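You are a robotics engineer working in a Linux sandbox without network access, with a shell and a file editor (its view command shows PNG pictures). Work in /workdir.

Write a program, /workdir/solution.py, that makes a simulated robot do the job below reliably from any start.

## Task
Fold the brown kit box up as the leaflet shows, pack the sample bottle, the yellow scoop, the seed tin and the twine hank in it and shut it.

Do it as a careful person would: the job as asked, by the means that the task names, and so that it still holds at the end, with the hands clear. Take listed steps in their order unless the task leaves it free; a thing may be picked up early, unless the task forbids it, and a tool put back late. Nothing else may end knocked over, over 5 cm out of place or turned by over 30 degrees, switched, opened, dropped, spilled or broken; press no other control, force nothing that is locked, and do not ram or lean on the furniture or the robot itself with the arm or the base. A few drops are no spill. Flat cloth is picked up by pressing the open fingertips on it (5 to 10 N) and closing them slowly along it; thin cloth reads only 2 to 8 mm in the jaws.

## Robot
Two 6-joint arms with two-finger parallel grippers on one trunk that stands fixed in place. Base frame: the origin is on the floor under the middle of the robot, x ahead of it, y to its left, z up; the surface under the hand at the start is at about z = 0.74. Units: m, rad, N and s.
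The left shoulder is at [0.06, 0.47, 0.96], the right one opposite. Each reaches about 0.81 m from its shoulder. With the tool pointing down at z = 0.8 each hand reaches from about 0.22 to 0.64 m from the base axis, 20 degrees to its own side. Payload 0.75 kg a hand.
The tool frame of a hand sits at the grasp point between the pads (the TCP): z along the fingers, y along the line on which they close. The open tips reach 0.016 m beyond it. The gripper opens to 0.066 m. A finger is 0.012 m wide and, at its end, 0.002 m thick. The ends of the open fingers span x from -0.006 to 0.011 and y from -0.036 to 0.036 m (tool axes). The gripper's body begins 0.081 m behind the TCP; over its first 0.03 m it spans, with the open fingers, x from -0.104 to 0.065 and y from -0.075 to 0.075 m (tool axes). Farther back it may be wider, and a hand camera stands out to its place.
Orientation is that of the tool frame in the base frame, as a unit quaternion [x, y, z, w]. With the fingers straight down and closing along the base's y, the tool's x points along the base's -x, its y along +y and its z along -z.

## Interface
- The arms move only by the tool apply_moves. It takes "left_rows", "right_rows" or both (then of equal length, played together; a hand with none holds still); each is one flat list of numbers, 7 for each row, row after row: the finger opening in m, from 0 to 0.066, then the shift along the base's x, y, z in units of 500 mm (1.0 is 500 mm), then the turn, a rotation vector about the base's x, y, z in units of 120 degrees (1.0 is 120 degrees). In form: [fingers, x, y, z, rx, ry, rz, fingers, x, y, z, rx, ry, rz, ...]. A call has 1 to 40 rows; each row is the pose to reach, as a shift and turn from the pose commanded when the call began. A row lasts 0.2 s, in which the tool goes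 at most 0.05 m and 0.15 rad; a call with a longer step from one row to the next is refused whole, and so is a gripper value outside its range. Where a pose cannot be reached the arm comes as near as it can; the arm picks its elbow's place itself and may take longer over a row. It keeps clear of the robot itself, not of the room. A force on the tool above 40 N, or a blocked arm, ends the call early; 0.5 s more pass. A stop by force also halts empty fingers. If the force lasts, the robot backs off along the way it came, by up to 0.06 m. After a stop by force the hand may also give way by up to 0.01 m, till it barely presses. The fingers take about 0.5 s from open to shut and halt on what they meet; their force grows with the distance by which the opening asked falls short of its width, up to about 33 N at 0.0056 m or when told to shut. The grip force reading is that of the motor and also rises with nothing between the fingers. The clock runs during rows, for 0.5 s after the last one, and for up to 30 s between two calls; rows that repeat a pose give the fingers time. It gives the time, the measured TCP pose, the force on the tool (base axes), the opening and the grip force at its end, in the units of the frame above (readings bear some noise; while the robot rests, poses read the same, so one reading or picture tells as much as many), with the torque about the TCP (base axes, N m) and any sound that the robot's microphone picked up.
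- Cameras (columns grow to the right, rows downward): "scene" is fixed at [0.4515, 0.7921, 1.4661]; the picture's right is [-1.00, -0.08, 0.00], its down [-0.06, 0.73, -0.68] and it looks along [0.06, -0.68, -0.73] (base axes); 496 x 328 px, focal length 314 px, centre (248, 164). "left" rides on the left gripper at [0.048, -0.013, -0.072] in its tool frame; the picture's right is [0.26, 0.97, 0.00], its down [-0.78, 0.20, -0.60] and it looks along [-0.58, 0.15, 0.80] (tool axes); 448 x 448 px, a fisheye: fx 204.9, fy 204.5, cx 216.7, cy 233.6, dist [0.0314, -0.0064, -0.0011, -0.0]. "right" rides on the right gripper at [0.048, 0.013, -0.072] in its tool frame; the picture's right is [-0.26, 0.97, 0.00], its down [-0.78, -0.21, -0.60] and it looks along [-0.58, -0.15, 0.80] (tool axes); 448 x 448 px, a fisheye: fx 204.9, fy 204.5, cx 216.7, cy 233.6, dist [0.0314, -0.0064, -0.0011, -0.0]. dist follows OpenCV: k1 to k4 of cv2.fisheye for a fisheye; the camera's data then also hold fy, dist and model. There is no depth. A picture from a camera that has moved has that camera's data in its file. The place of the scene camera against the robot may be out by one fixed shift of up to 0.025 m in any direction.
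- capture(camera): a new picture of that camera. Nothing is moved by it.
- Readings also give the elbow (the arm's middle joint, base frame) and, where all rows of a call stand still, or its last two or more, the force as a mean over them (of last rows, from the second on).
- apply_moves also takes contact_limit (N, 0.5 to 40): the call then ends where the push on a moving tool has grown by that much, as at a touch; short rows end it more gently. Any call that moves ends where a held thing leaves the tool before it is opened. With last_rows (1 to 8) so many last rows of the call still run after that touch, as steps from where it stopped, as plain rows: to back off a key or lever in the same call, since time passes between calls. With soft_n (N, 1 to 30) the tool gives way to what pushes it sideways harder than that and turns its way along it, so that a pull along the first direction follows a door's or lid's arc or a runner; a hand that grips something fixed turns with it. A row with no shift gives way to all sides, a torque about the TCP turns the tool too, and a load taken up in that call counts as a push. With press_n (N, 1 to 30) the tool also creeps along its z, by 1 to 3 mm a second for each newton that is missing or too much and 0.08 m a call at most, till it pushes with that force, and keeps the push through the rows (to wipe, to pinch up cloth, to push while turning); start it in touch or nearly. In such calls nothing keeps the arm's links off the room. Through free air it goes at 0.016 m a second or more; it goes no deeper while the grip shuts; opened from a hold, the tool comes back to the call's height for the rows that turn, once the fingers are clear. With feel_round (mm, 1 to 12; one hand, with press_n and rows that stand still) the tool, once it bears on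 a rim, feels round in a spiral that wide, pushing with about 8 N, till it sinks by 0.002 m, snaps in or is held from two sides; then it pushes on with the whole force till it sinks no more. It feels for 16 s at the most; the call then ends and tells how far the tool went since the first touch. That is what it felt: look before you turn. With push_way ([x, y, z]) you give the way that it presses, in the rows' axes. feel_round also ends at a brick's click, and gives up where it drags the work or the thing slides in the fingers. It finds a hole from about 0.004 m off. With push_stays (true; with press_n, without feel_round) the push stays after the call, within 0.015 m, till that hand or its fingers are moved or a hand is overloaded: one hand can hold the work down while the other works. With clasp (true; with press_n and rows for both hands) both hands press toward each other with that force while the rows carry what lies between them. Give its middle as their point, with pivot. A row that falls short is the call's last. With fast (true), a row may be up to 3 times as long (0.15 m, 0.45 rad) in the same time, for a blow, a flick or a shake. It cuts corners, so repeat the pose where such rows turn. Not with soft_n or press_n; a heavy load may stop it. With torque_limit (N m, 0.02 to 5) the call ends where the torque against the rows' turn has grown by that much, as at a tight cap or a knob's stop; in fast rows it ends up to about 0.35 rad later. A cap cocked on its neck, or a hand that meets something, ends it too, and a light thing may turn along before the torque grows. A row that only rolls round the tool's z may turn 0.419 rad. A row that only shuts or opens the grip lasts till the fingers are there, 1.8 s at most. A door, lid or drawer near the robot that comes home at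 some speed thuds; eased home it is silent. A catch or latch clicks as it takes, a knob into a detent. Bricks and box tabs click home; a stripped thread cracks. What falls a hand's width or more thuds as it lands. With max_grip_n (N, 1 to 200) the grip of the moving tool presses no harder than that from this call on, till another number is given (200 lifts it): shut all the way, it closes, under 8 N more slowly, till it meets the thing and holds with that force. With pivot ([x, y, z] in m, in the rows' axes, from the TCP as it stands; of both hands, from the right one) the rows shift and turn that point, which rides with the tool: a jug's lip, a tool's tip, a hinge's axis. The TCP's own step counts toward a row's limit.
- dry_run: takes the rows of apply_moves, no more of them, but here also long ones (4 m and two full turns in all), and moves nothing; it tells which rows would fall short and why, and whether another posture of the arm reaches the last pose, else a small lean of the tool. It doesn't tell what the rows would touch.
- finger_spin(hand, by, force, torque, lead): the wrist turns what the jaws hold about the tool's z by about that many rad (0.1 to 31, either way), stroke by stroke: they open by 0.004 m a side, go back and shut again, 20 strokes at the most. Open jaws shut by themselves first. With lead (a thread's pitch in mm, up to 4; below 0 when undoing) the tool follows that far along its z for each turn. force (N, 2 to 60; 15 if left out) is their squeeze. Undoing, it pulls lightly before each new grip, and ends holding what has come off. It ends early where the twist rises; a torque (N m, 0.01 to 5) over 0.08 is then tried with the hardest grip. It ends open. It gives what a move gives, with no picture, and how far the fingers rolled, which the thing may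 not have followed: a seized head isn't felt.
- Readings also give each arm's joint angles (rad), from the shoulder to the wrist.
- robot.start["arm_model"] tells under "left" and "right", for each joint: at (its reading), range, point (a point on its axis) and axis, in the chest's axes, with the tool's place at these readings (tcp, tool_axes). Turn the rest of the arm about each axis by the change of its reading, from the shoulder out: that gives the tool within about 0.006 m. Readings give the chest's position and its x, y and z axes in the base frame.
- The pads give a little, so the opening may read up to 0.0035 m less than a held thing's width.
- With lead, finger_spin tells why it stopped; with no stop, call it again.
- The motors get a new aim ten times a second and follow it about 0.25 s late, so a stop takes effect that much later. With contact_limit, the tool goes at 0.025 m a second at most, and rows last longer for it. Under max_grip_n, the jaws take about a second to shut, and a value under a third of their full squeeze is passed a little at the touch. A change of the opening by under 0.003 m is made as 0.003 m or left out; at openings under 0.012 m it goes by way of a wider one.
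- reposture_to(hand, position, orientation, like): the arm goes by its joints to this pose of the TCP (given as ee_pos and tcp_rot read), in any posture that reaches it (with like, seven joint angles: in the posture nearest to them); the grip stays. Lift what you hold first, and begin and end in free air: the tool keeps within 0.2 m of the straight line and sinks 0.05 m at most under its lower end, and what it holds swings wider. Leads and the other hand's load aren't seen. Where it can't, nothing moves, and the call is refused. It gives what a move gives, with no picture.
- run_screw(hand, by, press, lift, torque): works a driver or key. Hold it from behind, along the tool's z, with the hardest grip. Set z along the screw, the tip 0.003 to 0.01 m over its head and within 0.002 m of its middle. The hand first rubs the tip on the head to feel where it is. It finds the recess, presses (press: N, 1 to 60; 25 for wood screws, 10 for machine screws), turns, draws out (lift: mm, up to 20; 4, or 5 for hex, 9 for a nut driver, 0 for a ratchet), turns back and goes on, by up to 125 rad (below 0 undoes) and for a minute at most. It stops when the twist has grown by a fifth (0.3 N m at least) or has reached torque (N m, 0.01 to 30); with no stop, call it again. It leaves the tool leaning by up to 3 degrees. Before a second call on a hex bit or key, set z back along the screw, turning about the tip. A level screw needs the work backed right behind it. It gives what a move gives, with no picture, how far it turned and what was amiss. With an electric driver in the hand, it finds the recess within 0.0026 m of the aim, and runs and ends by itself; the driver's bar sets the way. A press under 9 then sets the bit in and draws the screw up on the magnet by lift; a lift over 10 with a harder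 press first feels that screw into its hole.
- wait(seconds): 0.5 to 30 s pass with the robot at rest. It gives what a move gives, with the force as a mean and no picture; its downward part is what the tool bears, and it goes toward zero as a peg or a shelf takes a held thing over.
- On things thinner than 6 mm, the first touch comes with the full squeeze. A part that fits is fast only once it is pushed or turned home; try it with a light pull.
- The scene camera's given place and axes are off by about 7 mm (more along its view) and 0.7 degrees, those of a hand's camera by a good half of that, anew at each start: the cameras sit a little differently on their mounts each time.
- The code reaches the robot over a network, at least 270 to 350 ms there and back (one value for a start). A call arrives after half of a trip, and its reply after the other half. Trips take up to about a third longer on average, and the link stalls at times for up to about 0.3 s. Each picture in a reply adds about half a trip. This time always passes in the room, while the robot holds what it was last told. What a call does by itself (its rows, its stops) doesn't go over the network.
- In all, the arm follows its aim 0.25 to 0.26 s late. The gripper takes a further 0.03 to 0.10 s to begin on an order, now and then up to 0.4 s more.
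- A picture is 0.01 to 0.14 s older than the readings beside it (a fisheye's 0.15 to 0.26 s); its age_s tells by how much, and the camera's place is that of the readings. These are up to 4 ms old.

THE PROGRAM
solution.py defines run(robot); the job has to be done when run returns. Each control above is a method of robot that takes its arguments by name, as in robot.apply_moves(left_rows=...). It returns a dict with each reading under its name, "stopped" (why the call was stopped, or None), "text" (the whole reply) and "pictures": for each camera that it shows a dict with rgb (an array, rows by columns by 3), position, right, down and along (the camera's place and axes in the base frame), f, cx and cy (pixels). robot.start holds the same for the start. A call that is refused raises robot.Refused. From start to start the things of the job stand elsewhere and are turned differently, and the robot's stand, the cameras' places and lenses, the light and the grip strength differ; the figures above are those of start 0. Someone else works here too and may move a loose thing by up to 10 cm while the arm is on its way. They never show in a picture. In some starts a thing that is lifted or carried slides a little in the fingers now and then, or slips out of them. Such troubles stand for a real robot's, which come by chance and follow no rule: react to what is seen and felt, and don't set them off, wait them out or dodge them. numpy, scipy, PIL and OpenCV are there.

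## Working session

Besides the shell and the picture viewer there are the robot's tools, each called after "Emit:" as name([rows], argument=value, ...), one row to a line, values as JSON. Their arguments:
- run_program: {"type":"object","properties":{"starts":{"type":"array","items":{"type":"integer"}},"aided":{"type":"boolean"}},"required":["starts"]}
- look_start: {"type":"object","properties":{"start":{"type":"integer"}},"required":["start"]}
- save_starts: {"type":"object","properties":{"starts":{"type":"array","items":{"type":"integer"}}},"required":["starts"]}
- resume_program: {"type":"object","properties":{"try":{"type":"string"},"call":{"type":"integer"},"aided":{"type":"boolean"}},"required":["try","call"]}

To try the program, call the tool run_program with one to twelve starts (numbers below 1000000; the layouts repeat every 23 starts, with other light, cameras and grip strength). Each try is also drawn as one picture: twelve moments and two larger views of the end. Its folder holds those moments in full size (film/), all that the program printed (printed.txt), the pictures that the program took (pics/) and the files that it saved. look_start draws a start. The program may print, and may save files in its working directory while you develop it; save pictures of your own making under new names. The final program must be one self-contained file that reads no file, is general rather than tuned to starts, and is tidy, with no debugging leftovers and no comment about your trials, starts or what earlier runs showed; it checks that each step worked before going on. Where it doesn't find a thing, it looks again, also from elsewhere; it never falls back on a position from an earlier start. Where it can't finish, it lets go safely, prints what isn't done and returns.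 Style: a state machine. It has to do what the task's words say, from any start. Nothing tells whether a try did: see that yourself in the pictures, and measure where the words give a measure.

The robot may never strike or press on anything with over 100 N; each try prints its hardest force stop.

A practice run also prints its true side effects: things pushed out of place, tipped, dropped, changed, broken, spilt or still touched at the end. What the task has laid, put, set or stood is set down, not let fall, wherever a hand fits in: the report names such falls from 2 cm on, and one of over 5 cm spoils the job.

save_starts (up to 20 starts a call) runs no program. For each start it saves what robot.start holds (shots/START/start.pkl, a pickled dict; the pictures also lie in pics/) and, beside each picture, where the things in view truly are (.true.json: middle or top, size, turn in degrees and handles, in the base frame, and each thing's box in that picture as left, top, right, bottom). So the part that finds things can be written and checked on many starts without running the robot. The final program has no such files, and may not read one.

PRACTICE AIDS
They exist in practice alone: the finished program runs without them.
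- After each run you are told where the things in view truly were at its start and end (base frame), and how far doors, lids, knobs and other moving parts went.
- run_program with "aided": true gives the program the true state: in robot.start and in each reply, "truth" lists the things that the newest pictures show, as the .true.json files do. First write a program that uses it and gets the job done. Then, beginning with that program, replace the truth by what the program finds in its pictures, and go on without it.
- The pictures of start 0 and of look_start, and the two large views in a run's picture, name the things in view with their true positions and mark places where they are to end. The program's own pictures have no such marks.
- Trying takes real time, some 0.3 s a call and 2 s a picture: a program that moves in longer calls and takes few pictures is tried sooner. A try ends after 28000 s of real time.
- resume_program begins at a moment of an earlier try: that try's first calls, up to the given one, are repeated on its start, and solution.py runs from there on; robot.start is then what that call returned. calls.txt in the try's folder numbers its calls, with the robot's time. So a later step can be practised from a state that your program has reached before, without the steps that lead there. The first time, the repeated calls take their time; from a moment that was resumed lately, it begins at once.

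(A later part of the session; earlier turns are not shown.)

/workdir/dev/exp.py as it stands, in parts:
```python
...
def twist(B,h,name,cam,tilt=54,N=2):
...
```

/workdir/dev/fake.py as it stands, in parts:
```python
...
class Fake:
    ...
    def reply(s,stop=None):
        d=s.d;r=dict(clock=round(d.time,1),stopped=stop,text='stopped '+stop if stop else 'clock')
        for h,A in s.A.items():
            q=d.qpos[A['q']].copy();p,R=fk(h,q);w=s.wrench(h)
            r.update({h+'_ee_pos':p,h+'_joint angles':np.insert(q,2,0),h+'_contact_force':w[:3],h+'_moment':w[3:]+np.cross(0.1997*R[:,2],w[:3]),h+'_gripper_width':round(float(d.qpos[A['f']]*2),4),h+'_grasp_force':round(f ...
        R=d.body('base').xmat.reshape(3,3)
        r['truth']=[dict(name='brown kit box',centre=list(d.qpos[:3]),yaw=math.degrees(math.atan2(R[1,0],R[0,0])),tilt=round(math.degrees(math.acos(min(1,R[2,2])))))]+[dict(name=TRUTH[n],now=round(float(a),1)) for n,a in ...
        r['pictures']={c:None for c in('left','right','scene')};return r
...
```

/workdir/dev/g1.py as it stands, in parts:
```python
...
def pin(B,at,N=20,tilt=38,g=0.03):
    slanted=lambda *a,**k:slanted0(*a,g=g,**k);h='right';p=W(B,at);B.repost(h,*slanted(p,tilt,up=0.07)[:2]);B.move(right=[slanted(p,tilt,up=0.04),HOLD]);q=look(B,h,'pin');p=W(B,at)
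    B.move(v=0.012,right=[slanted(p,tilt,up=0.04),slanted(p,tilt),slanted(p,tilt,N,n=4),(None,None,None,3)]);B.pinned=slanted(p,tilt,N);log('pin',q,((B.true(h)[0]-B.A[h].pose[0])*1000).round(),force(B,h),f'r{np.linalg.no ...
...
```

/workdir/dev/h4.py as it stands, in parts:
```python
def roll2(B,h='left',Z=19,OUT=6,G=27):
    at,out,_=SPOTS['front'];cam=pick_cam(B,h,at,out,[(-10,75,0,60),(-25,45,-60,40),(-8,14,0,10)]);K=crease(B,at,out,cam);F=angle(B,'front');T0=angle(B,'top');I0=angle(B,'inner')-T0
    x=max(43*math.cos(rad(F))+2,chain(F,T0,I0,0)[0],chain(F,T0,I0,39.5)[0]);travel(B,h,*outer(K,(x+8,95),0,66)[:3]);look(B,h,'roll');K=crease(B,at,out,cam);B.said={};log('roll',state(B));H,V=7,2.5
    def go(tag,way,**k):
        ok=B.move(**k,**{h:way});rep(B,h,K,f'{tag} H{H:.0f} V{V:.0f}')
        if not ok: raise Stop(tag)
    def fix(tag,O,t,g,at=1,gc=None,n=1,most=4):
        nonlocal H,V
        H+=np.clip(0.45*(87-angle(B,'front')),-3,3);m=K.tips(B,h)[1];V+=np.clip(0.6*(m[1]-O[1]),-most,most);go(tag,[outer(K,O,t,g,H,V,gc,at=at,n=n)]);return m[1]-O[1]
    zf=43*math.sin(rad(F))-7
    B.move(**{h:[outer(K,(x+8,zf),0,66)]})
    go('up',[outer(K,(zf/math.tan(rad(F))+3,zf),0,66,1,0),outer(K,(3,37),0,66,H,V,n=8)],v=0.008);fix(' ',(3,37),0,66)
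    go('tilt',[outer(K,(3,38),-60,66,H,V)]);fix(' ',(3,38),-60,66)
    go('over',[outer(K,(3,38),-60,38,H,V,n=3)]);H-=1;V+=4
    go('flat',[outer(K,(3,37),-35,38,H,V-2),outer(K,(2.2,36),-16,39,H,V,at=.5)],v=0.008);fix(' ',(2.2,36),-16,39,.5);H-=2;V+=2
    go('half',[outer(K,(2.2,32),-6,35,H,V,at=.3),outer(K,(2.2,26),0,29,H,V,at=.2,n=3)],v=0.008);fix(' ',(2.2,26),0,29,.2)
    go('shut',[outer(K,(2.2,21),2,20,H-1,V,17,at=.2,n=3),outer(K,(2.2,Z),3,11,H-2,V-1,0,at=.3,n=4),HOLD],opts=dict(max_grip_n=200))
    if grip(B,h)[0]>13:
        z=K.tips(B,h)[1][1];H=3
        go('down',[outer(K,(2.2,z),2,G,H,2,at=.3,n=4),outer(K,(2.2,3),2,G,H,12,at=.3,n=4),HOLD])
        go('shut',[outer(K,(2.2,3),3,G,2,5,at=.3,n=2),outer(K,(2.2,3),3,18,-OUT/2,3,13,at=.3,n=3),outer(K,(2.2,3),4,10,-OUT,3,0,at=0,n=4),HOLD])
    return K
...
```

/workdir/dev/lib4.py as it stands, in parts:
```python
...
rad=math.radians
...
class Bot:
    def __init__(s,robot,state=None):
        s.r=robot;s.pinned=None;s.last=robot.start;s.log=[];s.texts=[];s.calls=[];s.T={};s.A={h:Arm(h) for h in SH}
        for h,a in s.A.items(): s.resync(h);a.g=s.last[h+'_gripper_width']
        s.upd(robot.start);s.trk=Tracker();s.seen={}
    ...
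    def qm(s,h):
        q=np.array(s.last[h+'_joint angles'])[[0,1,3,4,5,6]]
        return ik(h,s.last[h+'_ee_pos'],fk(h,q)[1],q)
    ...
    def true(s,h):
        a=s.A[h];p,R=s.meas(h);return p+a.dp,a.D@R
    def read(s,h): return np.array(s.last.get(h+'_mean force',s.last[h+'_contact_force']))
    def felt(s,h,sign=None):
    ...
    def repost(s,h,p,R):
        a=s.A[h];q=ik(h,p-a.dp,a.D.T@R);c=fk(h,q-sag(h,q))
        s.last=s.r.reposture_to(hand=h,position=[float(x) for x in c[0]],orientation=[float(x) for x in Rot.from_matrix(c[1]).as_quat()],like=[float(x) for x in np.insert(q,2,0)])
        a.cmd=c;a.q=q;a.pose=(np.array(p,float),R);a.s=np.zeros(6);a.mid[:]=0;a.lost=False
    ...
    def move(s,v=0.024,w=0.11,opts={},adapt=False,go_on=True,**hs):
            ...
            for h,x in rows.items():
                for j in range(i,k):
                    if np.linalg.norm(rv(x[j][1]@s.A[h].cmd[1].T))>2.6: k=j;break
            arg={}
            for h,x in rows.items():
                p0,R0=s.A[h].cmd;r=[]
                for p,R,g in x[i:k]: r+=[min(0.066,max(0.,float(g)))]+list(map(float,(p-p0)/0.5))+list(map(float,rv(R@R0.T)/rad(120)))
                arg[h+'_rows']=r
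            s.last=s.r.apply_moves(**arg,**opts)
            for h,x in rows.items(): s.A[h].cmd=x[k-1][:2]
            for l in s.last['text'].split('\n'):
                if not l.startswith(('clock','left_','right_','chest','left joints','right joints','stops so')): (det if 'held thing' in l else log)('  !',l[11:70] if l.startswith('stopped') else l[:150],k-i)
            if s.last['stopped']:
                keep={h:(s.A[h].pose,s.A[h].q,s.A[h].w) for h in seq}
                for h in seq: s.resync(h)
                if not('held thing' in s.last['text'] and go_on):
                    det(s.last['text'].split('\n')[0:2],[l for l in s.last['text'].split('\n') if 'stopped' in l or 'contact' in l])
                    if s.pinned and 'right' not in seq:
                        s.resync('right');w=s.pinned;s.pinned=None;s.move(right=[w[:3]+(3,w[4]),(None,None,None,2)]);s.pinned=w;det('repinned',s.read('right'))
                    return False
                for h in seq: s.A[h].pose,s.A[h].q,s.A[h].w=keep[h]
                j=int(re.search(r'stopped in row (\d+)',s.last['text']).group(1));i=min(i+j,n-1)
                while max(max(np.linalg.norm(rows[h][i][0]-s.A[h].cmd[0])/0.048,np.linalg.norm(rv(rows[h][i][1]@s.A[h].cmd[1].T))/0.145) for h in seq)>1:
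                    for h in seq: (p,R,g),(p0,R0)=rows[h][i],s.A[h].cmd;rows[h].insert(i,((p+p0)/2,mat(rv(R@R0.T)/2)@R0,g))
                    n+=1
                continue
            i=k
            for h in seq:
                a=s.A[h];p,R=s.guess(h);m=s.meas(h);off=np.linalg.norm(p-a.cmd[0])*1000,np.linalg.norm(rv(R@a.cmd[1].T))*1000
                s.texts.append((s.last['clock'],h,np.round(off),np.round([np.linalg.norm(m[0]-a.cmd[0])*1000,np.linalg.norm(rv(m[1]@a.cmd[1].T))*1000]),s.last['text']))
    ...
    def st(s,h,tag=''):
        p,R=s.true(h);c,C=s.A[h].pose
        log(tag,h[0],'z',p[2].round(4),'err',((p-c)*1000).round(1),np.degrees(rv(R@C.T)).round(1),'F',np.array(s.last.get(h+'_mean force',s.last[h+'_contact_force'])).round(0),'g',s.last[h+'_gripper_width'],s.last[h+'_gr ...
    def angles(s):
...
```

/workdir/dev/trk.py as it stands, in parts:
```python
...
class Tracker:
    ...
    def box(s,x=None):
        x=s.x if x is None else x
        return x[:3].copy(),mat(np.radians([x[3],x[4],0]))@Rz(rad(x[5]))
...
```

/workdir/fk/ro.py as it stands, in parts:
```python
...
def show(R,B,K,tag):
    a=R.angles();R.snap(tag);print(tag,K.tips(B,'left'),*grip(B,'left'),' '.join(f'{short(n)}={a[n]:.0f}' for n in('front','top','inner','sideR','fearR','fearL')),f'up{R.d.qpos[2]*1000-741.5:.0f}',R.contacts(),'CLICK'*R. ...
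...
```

View /workdir/v/a.png

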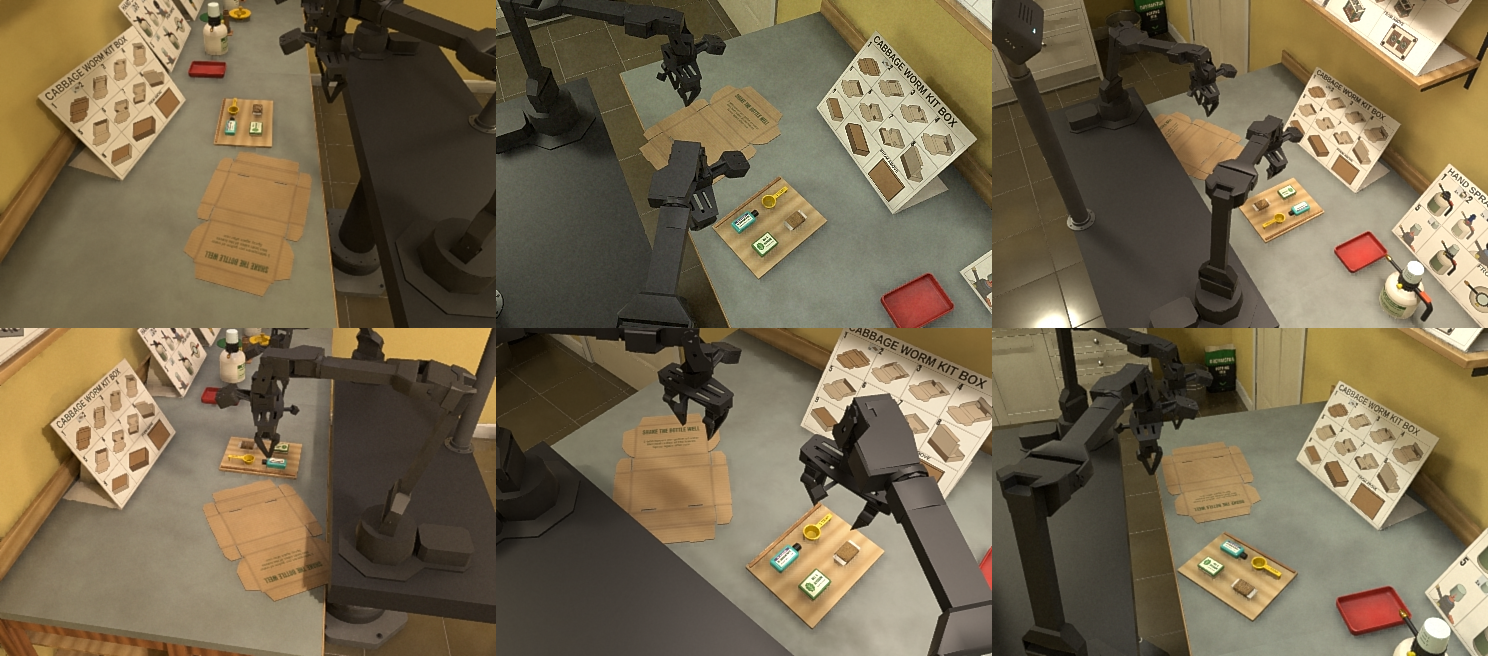

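```bash
mkdir -p /workdir/src && cd /workdir && cat > src/a_core.py <<'EOF'
"""Folds the kit box as its leaflet shows, packs the four goods in it and shuts the lid.

The left hand folds while the right one holds the card down. Both hand cameras follow a jointed model of the box, and
every state of the job looks at its result before it hands over to the next.
Lengths are in mm and forces in N; creases, tilts and yaws are in degrees, joints in rad.
"""
import math
import re
from collections import Counter, namedtuple

import cv2
import numpy as np
from scipy.ndimage import gaussian_filter, map_coordinates
from scipy.optimize import least_squares
from scipy.spatial.transform import Rotation

TABLE = 740.0
UP = np.array([0.0, 0.0, 1.0])
DOWNWARD = np.diag([-1.0, 1.0, -1.0])
TIPS = np.array([4.7, 0.0, 16.0])  # midway between the fingertips, in the tool's axes
OPEN = 66.0
FULL_GRIP = 200


class Trouble(Exception):
    """A step could not be carried through: the hands are freed, and it is taken up again."""


class Stopped(Trouble):
    """The robot ended a move early."""


class Lost(Trouble):
    """The picture does not agree with the model of the box."""


# ------------------------------------------------------------------------------------------------ geometry
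def sin(degrees):
    return math.sin(math.radians(degrees))


def cos(degrees):
    return math.cos(math.radians(degrees))


def heading(degrees):
    return np.array([cos(degrees), sin(degrees)])


def bearing(v):
    return math.degrees(math.atan2(v[1], v[0]))


def wrap(degrees):
    return (degrees + 180) % 360 - 180


def spin(degrees):
    return np.exp(1j * np.radians(degrees))


def unit(v):
    return v / np.maximum(np.linalg.norm(v, axis=-1, keepdims=True), 1e-12)


def cross(a, b):
    return np.array([a[1] * b[2] - a[2] * b[1], a[2] * b[0] - a[0] * b[2], a[0] * b[1] - a[1] * b[0]])


def about_y(a):
    c, s = math.cos(a), math.sin(a)
    return np.array([[c, 0, s], [0, 1, 0], [-s, 0, c]])


def about_z(a):
    c, s = math.cos(a), math.sin(a)
    return np.array([[c, -s, 0], [s, c, 0], [0, 0, 1]])


def turned(vector):
    return cv2.Rodrigues(np.asarray(vector, float))[0]


def turn_between(R0, R1):
    return Rotation.from_matrix(R1 @ R0.T).as_rotvec()


def tool_axes(x, z):
    return np.array([x, cross(z, x), z]).T


# ------------------------------------------------------------------------------------------------ the arms
Aim = namedtuple('Aim', 'p R grip rows load', defaults=(None, None, None, 1, None))
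Aim.__doc__ = """A pose of the TCP to reach in at least so many rows, with the opening and the wrench to exert there."""
HOLD = Aim(rows=2)


def aim_at(point, R, on=TIPS, grip=None, rows=1, push=(0, 0, 0), through=None):
    """Brings the tool's point `on` to `point`; the push acts through that point, or through another of the tool."""
    lever = R @ (on if through is None else through)
    return Aim(point - R @ on, R, grip, rows, np.r_[push, cross(lever, push)])


class Arm:
    """Kinematics of one arm, and a model of its soft, sticking joints by which commands are corrected."""
    LOW = np.array([-3.054, -1.815, 0.035, -3.054, -1.832, -3.054])
    HIGH = np.array([3.054, 1.2217, 3.106, 3.054, 2.199, 3.054])
    STIFFNESS = np.array([105, 127, 225, 45, 88, 10]) * 1e3
    FRICTION = np.array([0.25, 2.32, 1.6, 0.09, 0.32, 0.03]) * 1e3
    PLAY = np.array([2.8, 18.6, 7, 2.7, 3.7, 3]) / 1e3
    ELBOW, FOREARM, HAND = np.array([59.6, 0, 300]), 300, 199.7

    def __init__(self, rig, name):
        self.rig, self.name = rig, name
        self.side = 1 if name == 'right' else -1
        self.shoulder = np.array([60, -470.0 * self.side, 960])
        self.shift, self.twist = np.zeros(3), np.eye(3)  # where the hand truly is against its readings
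        self.offset = np.zeros(6)  # what the joints miss their aim by
        self.still = np.zeros(6)
        self.resync(self.gap)

    def forward(self, q):
        upper = about_z(self.side * q[0]) @ about_y(q[1])
        fore = upper @ about_y(q[2])
        R = fore @ about_z(self.side * q[3]) @ about_y(q[4]) @ about_z(self.side * q[5])
        return self.shoulder + upper @ self.ELBOW + fore[:, 2] * self.FOREARM + R[:, 2] * self.HAND, R

    def inverse(self, p, R, near=None):
        wrist = p - self.HAND * R[:, 2] - self.shoulder
        pan, r = math.atan2(wrist[1], wrist[0]), math.hypot(wrist[0], wrist[1])
        span, upper = math.hypot(r, wrist[2]), math.hypot(*self.ELBOW)
        c = (upper ** 2 + span ** 2 - self.FOREARM ** 2) / (2 * upper * span)
        if abs(c) > 1:
            return None
        lift = math.atan2(r, wrist[2]) - math.acos(c)
        pitch = math.atan2(r - upper * math.sin(lift), wrist[2] - upper * math.cos(lift))
        lift -= math.atan2(self.ELBOW[0], self.ELBOW[2])
        M = (about_z(pan) @ about_y(pitch)).T @ R
        q = np.array([self.side * pan, lift, pitch - lift, self.side * math.atan2(M[1, 2], M[0, 2]),
                      math.acos(min(1, max(-1, M[2, 2]))), self.side * math.atan2(M[2, 1], -M[2, 0])])
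        if near is None:
            return q
        flipped = q * [1, 1, 1, 1, -1, 1] + [0, 0, 0, math.pi, 0, math.pi]
        return min((near + (c - near + math.pi) % math.tau - math.pi for c in (q, flipped)),
                   key=lambda c: abs(c - near).sum())

    def jacobian(self, q):
        upper = about_z(self.side * q[0]) @ about_y(q[1])
        fore = upper @ about_y(q[2])
        wrist = fore @ about_z(self.side * q[3])
        z = (wrist @ about_y(q[4]))[:, 2]
        hand = z * self.HAND
        from_elbow = hand + fore[:, 2] * self.FOREARM
        whole = from_elbow + upper @ self.ELBOW
        axes = np.array([UP * self.side, upper[:, 1], upper[:, 1], self.side * fore[:, 2], wrist[:, 1], self.side * z])
        return np.r_[np.cross(axes, [whole, whole, from_elbow, hand, hand, hand]).T, axes.T]

    def sag(self, q):
        upper, fore = math.sin(q[1]), math.sin(q[1] + q[2])
        return -1.4 * self.jacobian(q)[2] / self.STIFFNESS + [0, 0.017 * upper + 0.0133 * fore, 0.004 * fore, 0, 0, 0]

    @staticmethod
    def torque_bias(q):
        upper, fore = math.sin(q[1]), math.sin(q[1] + q[2])
        return np.array([0, -660 * upper - 550 * fore, -290 * fore, 0, 0, 0])

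    def joints_for(self, aim, near=None):
        return self.inverse(aim.p - self.shift, self.twist.T @ aim.R, near)

    def margin(self, aims):
        """How far, in rad, the arm keeps from its limits and from a straight wrist or elbow along these aims."""
        q, least = None, 9
        for aim in aims:
            q = self.joints_for(aim, q)
            if q is None:
                return -9
            least = min(least, (self.HIGH - q).min(), (q - self.LOW).min(), q[4] - 0.22, q[2] - 0.45)
        return least

    def easiest(self, choices, path):
        """The choice whose path the arm can follow with the least turning."""
        def effort(choice):
            q = self.joints_for(path(choice)[0])
            return abs(q - self.q).max() + 0.7 * abs(q[5])
        choices = [choice for choice in choices if self.margin(path(choice)) > 0.05]
        if not choices:
            raise Trouble(f'out of the {self.name} hand\'s reach')
        return min(choices, key=effort)

    def reading(self, name):
        return np.array(self.rig.reply[f'{self.name}_{name}'], float)

    @property
    def gap(self):
        return float(self.reading('gripper_width')) * 1000

    @property
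    def squeeze(self):
        return float(self.reading('grasp_force'))

    def read_pose(self):
        return self.reading('ee_pos') * 1000, self.forward(self.reading('joint angles')[[0, 1, 3, 4, 5, 6]])[1]

    def read_joints(self):
        return self.inverse(*self.read_pose(), self.reading('joint angles')[[0, 1, 3, 4, 5, 6]])

    def pose(self):
        p, R = self.read_pose()
        return p + self.shift, self.twist @ R

    def fingertips(self):
        p, R = self.pose()
        return [p + R @ (TIPS + [0, sign * self.gap / 2, 0]) for sign in (-1, 1)]

    def force(self):
        """The force on the tool, less the friction that the joints are known to show."""
        q = self.read_joints()
        friction = np.linalg.solve(self.jacobian(q).T, self.FRICTION * self.sliding + self.torque_bias(q))
        return self.reading('contact_force') + friction[:3]

    def correct(self, shift, twist):
        """Takes a new estimate of the hand's error; the hand stays where it is."""
        self.aim = self.aim._replace(p=self.aim.p + shift - self.shift, R=twist @ self.twist.T @ self.aim.R)
        self.shift, self.twist = shift, twist

    def resync(self, grip):
        """Works out the standing command from the readings, as is needed after a stop."""
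        q, force = self.read_joints(), self.reading('contact_force')
        moment = self.reading('moment') * 1000 - cross(self.HAND * self.forward(q)[1][:, 2], force)
        torque = self.jacobian(q).T @ np.r_[force, moment] + self.torque_bias(q)
        self.command = self.forward(q - self.sag(q) - torque / self.STIFFNESS)
        self.q, self.aim = q, Aim(*self.pose(), grip, 1, np.zeros(6))
        self.sliding, self.unsure = np.zeros(6), True

    def steps(self, aims, speed, turn):
        """Cuts a path into one aim for each row."""
        last, rows = self.aim, []
        for aim in aims:
            p, R = last.p if aim.p is None else aim.p, last.R if aim.R is None else aim.R
            grip = last.grip if aim.grip is None else min(max(aim.grip, 0), OPEN)
            load = aim.load if aim.load is not None else last.load * (aim.p is None)
            swing = turn_between(last.R, R)
            count = math.ceil(max(np.linalg.norm(p - last.p) / speed, np.linalg.norm(swing) / turn, aim.rows) - 1e-6)
            for f in np.arange(1, count + 1) / count:
                rows.append(Aim(last.p + (p - last.p) * f, turned(swing * f) @ last.R,
                                last.grip + (grip - last.grip) * f, 1, last.load + (load - last.load) * f))
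            last = rows[-1]
        return rows

    def solve(self, steps):
        q, path = self.q, []
        for step in steps:
            q = self.joints_for(step, q)
            if q is None or (q > self.HIGH).any() or (q < self.LOW).any() or abs(q[4]) < 0.18:
                raise Trouble(f'out of the {self.name} hand\'s reach')
            path.append(q)
        return path

    def commands(self, steps, path):
        """The poses to command so that the joints, with their sag, friction and load, come to rest on the path."""
        out = []
        for step, q in zip(steps, path):
            self.still = np.where(abs(q - self.q) < 0.0005, self.still + 1, 0)
            self.sliding = np.clip(self.sliding + (q - self.q) / 0.002, -1, 1)
            if np.linalg.norm(step.load[:3]) > 1:
                self.sliding = np.where(self.still > 1, self.sliding * 0.3, self.sliding)
            self.q, self.aim = q, step
            lead = self.PLAY * self.sliding + self.jacobian(q).T @ step.load / self.STIFFNESS
            out.append((*self.forward(q - self.offset - self.sag(q) + lead), step.grip))
        return out

    def go(self, *aims, **options):
        self.rig.move({self: aims}, **options)

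    def reposture(self, aim):
        """Goes to a pose by the joints, after which the standing command is known exactly."""
        q = self.joints_for(aim)
        if q is None:
            raise Trouble(f'out of the {self.name} hand\'s reach')
        p, R = self.forward(q - self.sag(q))
        self.rig.call('reposture_to', hand=self.name, position=(p / 1000).tolist(),
                      orientation=Rotation.from_matrix(R).as_quat().tolist(), like=np.insert(q, 2, 0).tolist())
        self.command, self.q, self.aim = (p, R), q, Aim(aim.p, aim.R, self.aim.grip, 1, np.zeros(6))
        self.sliding, self.offset, self.unsure = np.zeros(6), np.zeros(6), False

    def travel(self, aim, height):
        """Rises to the height, swings over by the joints and comes down on the aim."""
        height = max(height, aim.p[2], self.aim.p[2])
        start, end = Aim(np.r_[self.aim.p[:2], height], self.aim.R), Aim(np.r_[aim.p[:2], height], aim.R, aim.grip)
        q0, q1 = self.joints_for(start, self.q), self.joints_for(end)
        if q0 is None or q1 is None:
            raise Trouble(f'out of the {self.name} hand\'s reach')
        way = [start]
        if self.unsure:
            self.go(start, speed=45)
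            self.reposture(end)
            way, q0 = [], q1
        for q in np.linspace(q0, q1, max(1, int(abs(q1 - q0).max() / 0.3)) + 1)[1:]:
            p, R = self.forward(q)
            way.append(Aim(np.r_[(p + self.shift)[:2], height], self.twist @ R, aim.grip))
        self.go(*way, Aim(aim.p, aim.R, aim.grip), HOLD, speed=45, turn=0.14)
        self.offset += 0.35 * (self.read_joints() - self.q) - 0.15 * self.offset


class Rig:
    """The robot: plays paths on one arm or both, and keeps the last reply."""

    def __init__(self, robot):
        self.robot, self.reply = robot, robot.start
        self.left, self.right = Arm(self, 'left'), Arm(self, 'right')
        self.pin = None  # the aim with which the right hand holds the card down
        self.clicks = 0

    def call(self, tool, **arguments):
        try:
            self.reply = getattr(self.robot, tool)(**arguments)
        except self.robot.Refused as refusal:
            for arm in (self.left, self.right):
                arm.resync(arm.aim.grip)
            raise Trouble(f'refused: {refusal}') from None
        self.clicks += sum(line.count('click') for line in self.reply['text'].splitlines() if 'heard' in line)

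    @staticmethod
    def within_limits(starts, commands):
        """Adds rows wherever one of the arms would have to take too long a step."""
        rows = {arm: [] for arm in commands}
        for ends in zip(*commands.values()):
            moves = [(a[0], a[1], b[0] - a[0], turn_between(a[1], b[1]), b[2]) for a, b in zip(starts, ends)]
            count = math.ceil(max(max(np.linalg.norm(m[2]) / 48, np.linalg.norm(m[3]) / 0.145, 1) for m in moves))
            for arm, (p, R, shift, swing, grip) in zip(rows, moves):
                rows[arm] += [(p + shift * f, turned(swing * f) @ R, grip) for f in np.arange(1, count + 1) / count]
            starts = ends
        return rows

    def send(self, rows, options):
        """Plays as many of the rows as one call takes, and tells how many those were."""
        count = min(40, len(next(iter(rows.values()))))
        flat = {}
        for arm, own in rows.items():
            p0, R0 = arm.command
            flat[arm] = np.array([np.r_[grip / 1000, (p - p0) / 500, turn_between(R0, R) / math.radians(120)]
                                  for p, R, grip in own[:count]])
            count = min([count, *np.flatnonzero(np.linalg.norm(flat[arm][:, 4:], axis=1) > 1.24)])
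            flat[arm][:, 0] = flat[arm][:, 0].clip(0, OPEN / 1000)
        self.call('apply_moves', **{f'{arm.name}_rows': flat[arm][:count].ravel().tolist() for arm in rows}, **options)
        for arm, own in rows.items():
            arm.command = own[count - 1][:2]
        return count

    def move(self, paths, speed=24, turn=0.11, grip_n=None):
        """Plays a path of aims on each arm given; speed and turn are the most for one row."""
        steps = {arm: arm.steps(aims, speed, turn) for arm, aims in paths.items()}
        longest = max(map(len, steps.values()))
        steps = {arm: own + own[-1:] * (longest - len(own)) for arm, own in steps.items()}
        joints = {arm: arm.solve(own) for arm, own in steps.items()}
        rows = {arm: arm.commands(own, joints[arm]) for arm, own in steps.items()}
        options = {} if grip_n is None else {'max_grip_n': float(grip_n)}
        while len(next(iter(rows.values()))):
            rows = self.within_limits([arm.command for arm in rows], rows)
            done = self.send(rows, options)
            if self.reply['stopped']:
                row = re.search(r'stopped in row (\d+)', self.reply['text'])
                slipped = row and 'held thing' in self.reply['text']
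                for arm, own in rows.items():
                    planned = arm.q, arm.aim
                    arm.resync(arm.gap)
                    if slipped:
                        arm.q, arm.aim = planned
                if not slipped:
                    self.press_again(paths)
                    raise Stopped(str(self.reply['stopped']))
                done = max(1, min(int(row.group(1)), len(own) - 1))
            rows = {arm: own[done:] for arm, own in rows.items()}

    def press_again(self, moved):
        """A stop also takes the push off the hand that stood still."""
        pin, self.pin = self.pin, None
        for arm in (self.left, self.right):
            if arm not in moved:
                arm.resync(arm.aim.grip)
        if pin and self.right not in moved:
            self.right.go(pin._replace(rows=3), HOLD)
            self.pin = pin
EOF
python3 - <<'EOF'
import pickle,numpy as np
for s in (0,5,10,15,22):
    d=pickle.load(open(f'/workdir/shots/{s}/start.pkl','rb'));print(d['chest position'],d['left_ee_pos'],d['right_ee_pos'])
print(d.keys())
t=pickle.load(open('/workdir/runs/052_start0/texts.pkl','rb'))
print([l for x in t for l in x[-1].split('\n') if 'click' in l][:2])
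t=pickle.load(open('/workdir/runs/066_start3/texts.pkl','rb'))
import json
print([ (x['name'],{k:v for k,v in x.items() if k not in('name','box')}) for x in json.load(open('/workdir/shots/0/pics/000_scene.true.json')) if 'board' in x['name'] or 'tin' in x['name'] or x['name']=='brown kit box'])
EOF
```

```text
[0.0002, 0.0, 0.9601] [0.3189, 0.1538, 1.0378] [0.3388, -0.1038, 1.0387]
[-0.0, -0.0002, 0.9599] [0.3164, 0.159, 1.0274] [0.3411, -0.0959, 1.0127]
[0.0, -0.0001, 0.9601] [0.3475, 0.4039, 1.0518] [0.3531, -0.0181, 0.9719]
[-0.0, -0.0001, 0.9599] [0.3517, 0.0414, 0.9694] [0.3986, -0.3588, 1.0072]
[0.0, -0.0, 0.96] [0.3379, 0.106, 0.9755] [0.3656, -0.2045, 1.0219]
dict_keys(['stopped', 'text', 'clock', 'left_ee_pos', 'left_tcp_rot', 'left_contact_force', 'left_moment', 'left_gripper_width', 'left_grasp_force', 'left_joint angles', 'left_elbow', 'right_ee_pos', 'right_tcp_rot', 'right_contact_force', 'right_moment', 'right_gripper_width', 'right_grasp_force', 'right_joint angles', 'right_elbow', 'chest position', 'chest axes', 'pictures', 'arm_model'])
['heard: click, click']Traceback (most recent call last):
  File "<stdin>", line 9, in <module>
TypeError: string indices must be integers, not 'str'
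```

```bash
cd /workdir && python3 - <<'EOF'
import json,pickle
d=json.load(open('/workdir/shots/0/pics/000_scene.true.json'))
L=d if isinstance(d,list) else [v for v in d.values() if isinstance(v,list)][0]
for x in L:
    if 'brown kit box ' not in x['name']: print({k:v for k,v in x.items() if k not in('box',)})
t=pickle.load(open('/workdir/runs/066_start1/texts.pkl','rb'))
print({l[:170] for x in t for l in x[-1].split('\n') if 'stopped' in l})
EOF
grep -h "stopped" runs/066_start3/det.txt | head -2 | cut -c1-400; sed -n 1,30p dev/fake.py | cut -c1-200; grep -n "def \|^class" dev/fake.py | cut -c1-160; cat fk/base.py | cut -c1-220
```

```text
{'name': 'brown kit box', 'centre': [0.47, 0.252, 0.741], 'size': [0.203, 0.133, 0.003], 'yaw': -11.0, 'tilt': 0, 'foot_top_z': [0.74, 0.743]}
{'name': 'sample bottle', 'centre': [0.573, -0.021, 0.759], 'size': [0.079, 0.036, 0.019], 'yaw': -90.0, 'tilt': 0, 'foot_top_z': [0.75, 0.769]}
{'name': 'yellow scoop', 'centre': [0.574, -0.127, 0.759], 'size': [0.088, 0.04, 0.019], 'yaw': -90.0, 'tilt': 0, 'foot_top_z': [0.75, 0.769]}
{'name': 'seed tin', 'centre': [0.488, -0.013, 0.759], 'size': [0.06, 0.044, 0.018], 'yaw': -90.0, 'tilt': 0, 'foot_top_z': [0.75, 0.768]}
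{'name': 'twine hank', 'centre': [0.489, -0.123, 0.759], 'size': [0.062, 0.035, 0.018], 'yaw': -90.0, 'tilt': 0, 'foot_top_z': [0.75, 0.768]}
{'name': 'goods board', 'centre': [0.528, -0.068, 0.748], 'size': [0.25, 0.19, 0.016], 'yaw': -90.0, 'tilt': 0, 'foot_top_z': [0.74, 0.756]}
set()
['clock: 30.6', 'left_ee_pos: [0.3891, 0.3957, 0.7569]'] ['left_contact_force: [1.1, -0.8, 5.4]', 'right_contact_force: [1.7, 0.0, 1.9]', 'stopped in row 3 (left hand): the force on the tool passed its limit at 40 N (the readings are from after the stop); the commanded pose is now the measured one']
['clock: 81.2', 'left_ee_pos: [0.4259, 0.3124, 0.7673]'] ['left_contact_force: [-3.0, 1.0, 5.0]', 'right_contact_force: [0.8, 0.7, 1.9]', 'stopped in row 5 (left hand): the force on the tool passed its limit at 40 N (the readings are from after the stop); the commanded pose is now the measured one']
# local replica of the box and the arms; exec'd after lib4.py and trk.py
import mujoco
from scipy.spatial import ConvexHull
CLEN={'front':205,'top':198,'inner':197,'back':205,'lid':193,'flap':180,'side':126.6,'fear':38.5,'bear':38.5,'wing':113}
def fake_xml(mu,mut):
    f=lambda a:' '.join(f'{x:.6g}' for x in np.ravel(a));mesh=''
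    def panel(n):
        nonlocal mesh
        parent,at,o,pts=PANELS[n];at=np.array(at,float);P=np.array(pts,float)-at;pa=np.array(PANELS[parent][1],float) if parent else at
        if n[:4] in('base','fron','top','back','lid','side'):
            g=f'<geom name="{n}" type="box" size="{f(np.r_[np.ptp(P,axis=0)/2,1.5]/1000)}" pos="{f(np.r_[(P.max(0)+P.min(0))/2,0]/1000)}"/>'
        else:
            mesh+=f'<mesh name="{n}" vertex="{f([np.r_[p,z]/1000 for p in P for z in (-1.5,1.5)])}"/>';g=f'<geom name="{n}" type="mesh" mesh="{n}"/>'
        if n=='base': g+='<geom name="strip" type="box" size=".1 .0285 .0015" pos="0 -.0285 0" contype="0" conaffinity="4" mass="0"/>'
        if n=='inner': g+=''.join(f'<geom name="tab{k}" type="box" size=".017 .003 .0015" pos="{k*.056} -.041 0" contype="4" conaffinity="0" mass="0"/>' for k in (1,-1))
        j=f'<joint name="{n}" axis="{o[1]} {-o[0]} 0" armature="6e-5" damping="0.004" solreffriction="0.004 1" solimpfriction="0.99 0.999 0.001"/>' if parent else '<freejoint name="base"/>'
        return f'<body name="{n}" pos="{f(np.r_[at-pa,0]/1000)}">{j}{g}'+''.join(panel(c) for c in NAMES if PANELS[c][0]==n)+'</body>'
    box=panel('base');arms=act=eq=''
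    for k in (1,-1):
        v=[(x,y*k,16) for x in(-.4,9.8) for y in (0,2)]+[(x,2.9*k,-39) for x in(-20,30)]+[(x,25*k,-44) for x in(-8,17)]+[(x,y*k,-70) for x in(-15,25) for y in (8,30)]
        mesh+=f'<mesh name="fin{k}" vertex="{f(np.array(v)/1000)}"/>'
    for h in SH:
        s=SG[h];ax=[(0,0,s),(0,1,0),(0,1,0),(0,0,s),(0,1,0),(0,0,s)];pos=[SH[h],(0,0,0),(.0596,0,.3),(0,0,.3),(0,0,0),(0,0,0)];a=''
        for i in range(6):
            a+=f'<body pos="{f(pos[i])}" gravcomp="1"><inertial pos="0 0 .05" mass=".3" diaginertia=".001 .001 .001"/><joint name="{h}{i}" axis="{f(ax[i])}" armature="{KJ[i]*0.002}" damping="{KJ[i]*0.
            act+=f'<position name="{h}{i}" joint="{h}{i}" kp="{KJ[i]}"/>'
        a+=f'<body name="{h}" pos="0 0 .1997" gravcomp="1"><geom name="{h}body" type="box" size=".03 .076 .02" pos="0 0 -.101" mass=".01" contype="{2+8*(h=='left')}" conaffinity="{1+8*(h!='left')}"/><
        for k in (1,-1):
            a+=f'<body gravcomp="1"><joint name="{h}f{k}" type="slide" axis="0 {k} 0" armature="1" damping="200" range="0 .033" solreflimit="0.004 1"/><geom name="{h}f{k}" type="mesh" mesh="fin{k}" ma
            act+=f'<position name="{h}f{k}" joint="{h}f{k}" kp="6600" forcerange="-33 33"/>'
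5:def fake_xml(mu,mut):
7:    def panel(n):
35:class Fake:
36:    def __init__(s,c=(0.44,0.35),yaw=156,sets={},mu=0.6,mut=0.75,M=1.3,grip=30,hands={},seed=0,film=0,k={},click=False):
53:    def creases(s):
62:    def tab(s):
64:    def wrench(s,h):
66:    def run(s,T,to={},watch=False):
76:    def angles(s): return dict(zip(NAMES[1:],np.degrees(s.d.qpos[s.Q])))
77:    def reply(s,stop=None):
85:    def capture(s,camera): s.run(0.2);return s.reply()
86:    def wait(s,seconds): s.run(seconds);return s.reply()
87:    def reposture_to(s,hand,position,orientation,like=None):
89:    def apply_moves(s,left_rows=None,right_rows=None,max_grip_n=None,**k):
103:    def contacts(s,least=0.8):
108:    def snap(s,tag=''):
110:    def sheet(s,views,W=6,S=260,frames=None,name='v/f.png'):
134:def fake_look(B,h,tag='',aid=True):
import os,sys,time
os.chdir('/workdir/fk')
def load(*files):
    G={'__name__':'x'}
    for f in ('lib4','trk')+files+('fake',): exec(compile(open(f'/workdir/dev/{f}.py').read(),f,'exec'),G)
    G['look']=G['fake_look'];G['LOGF']=sys.stdout;return {k:v for k,v in G.items() if not k.startswith('__')}
```

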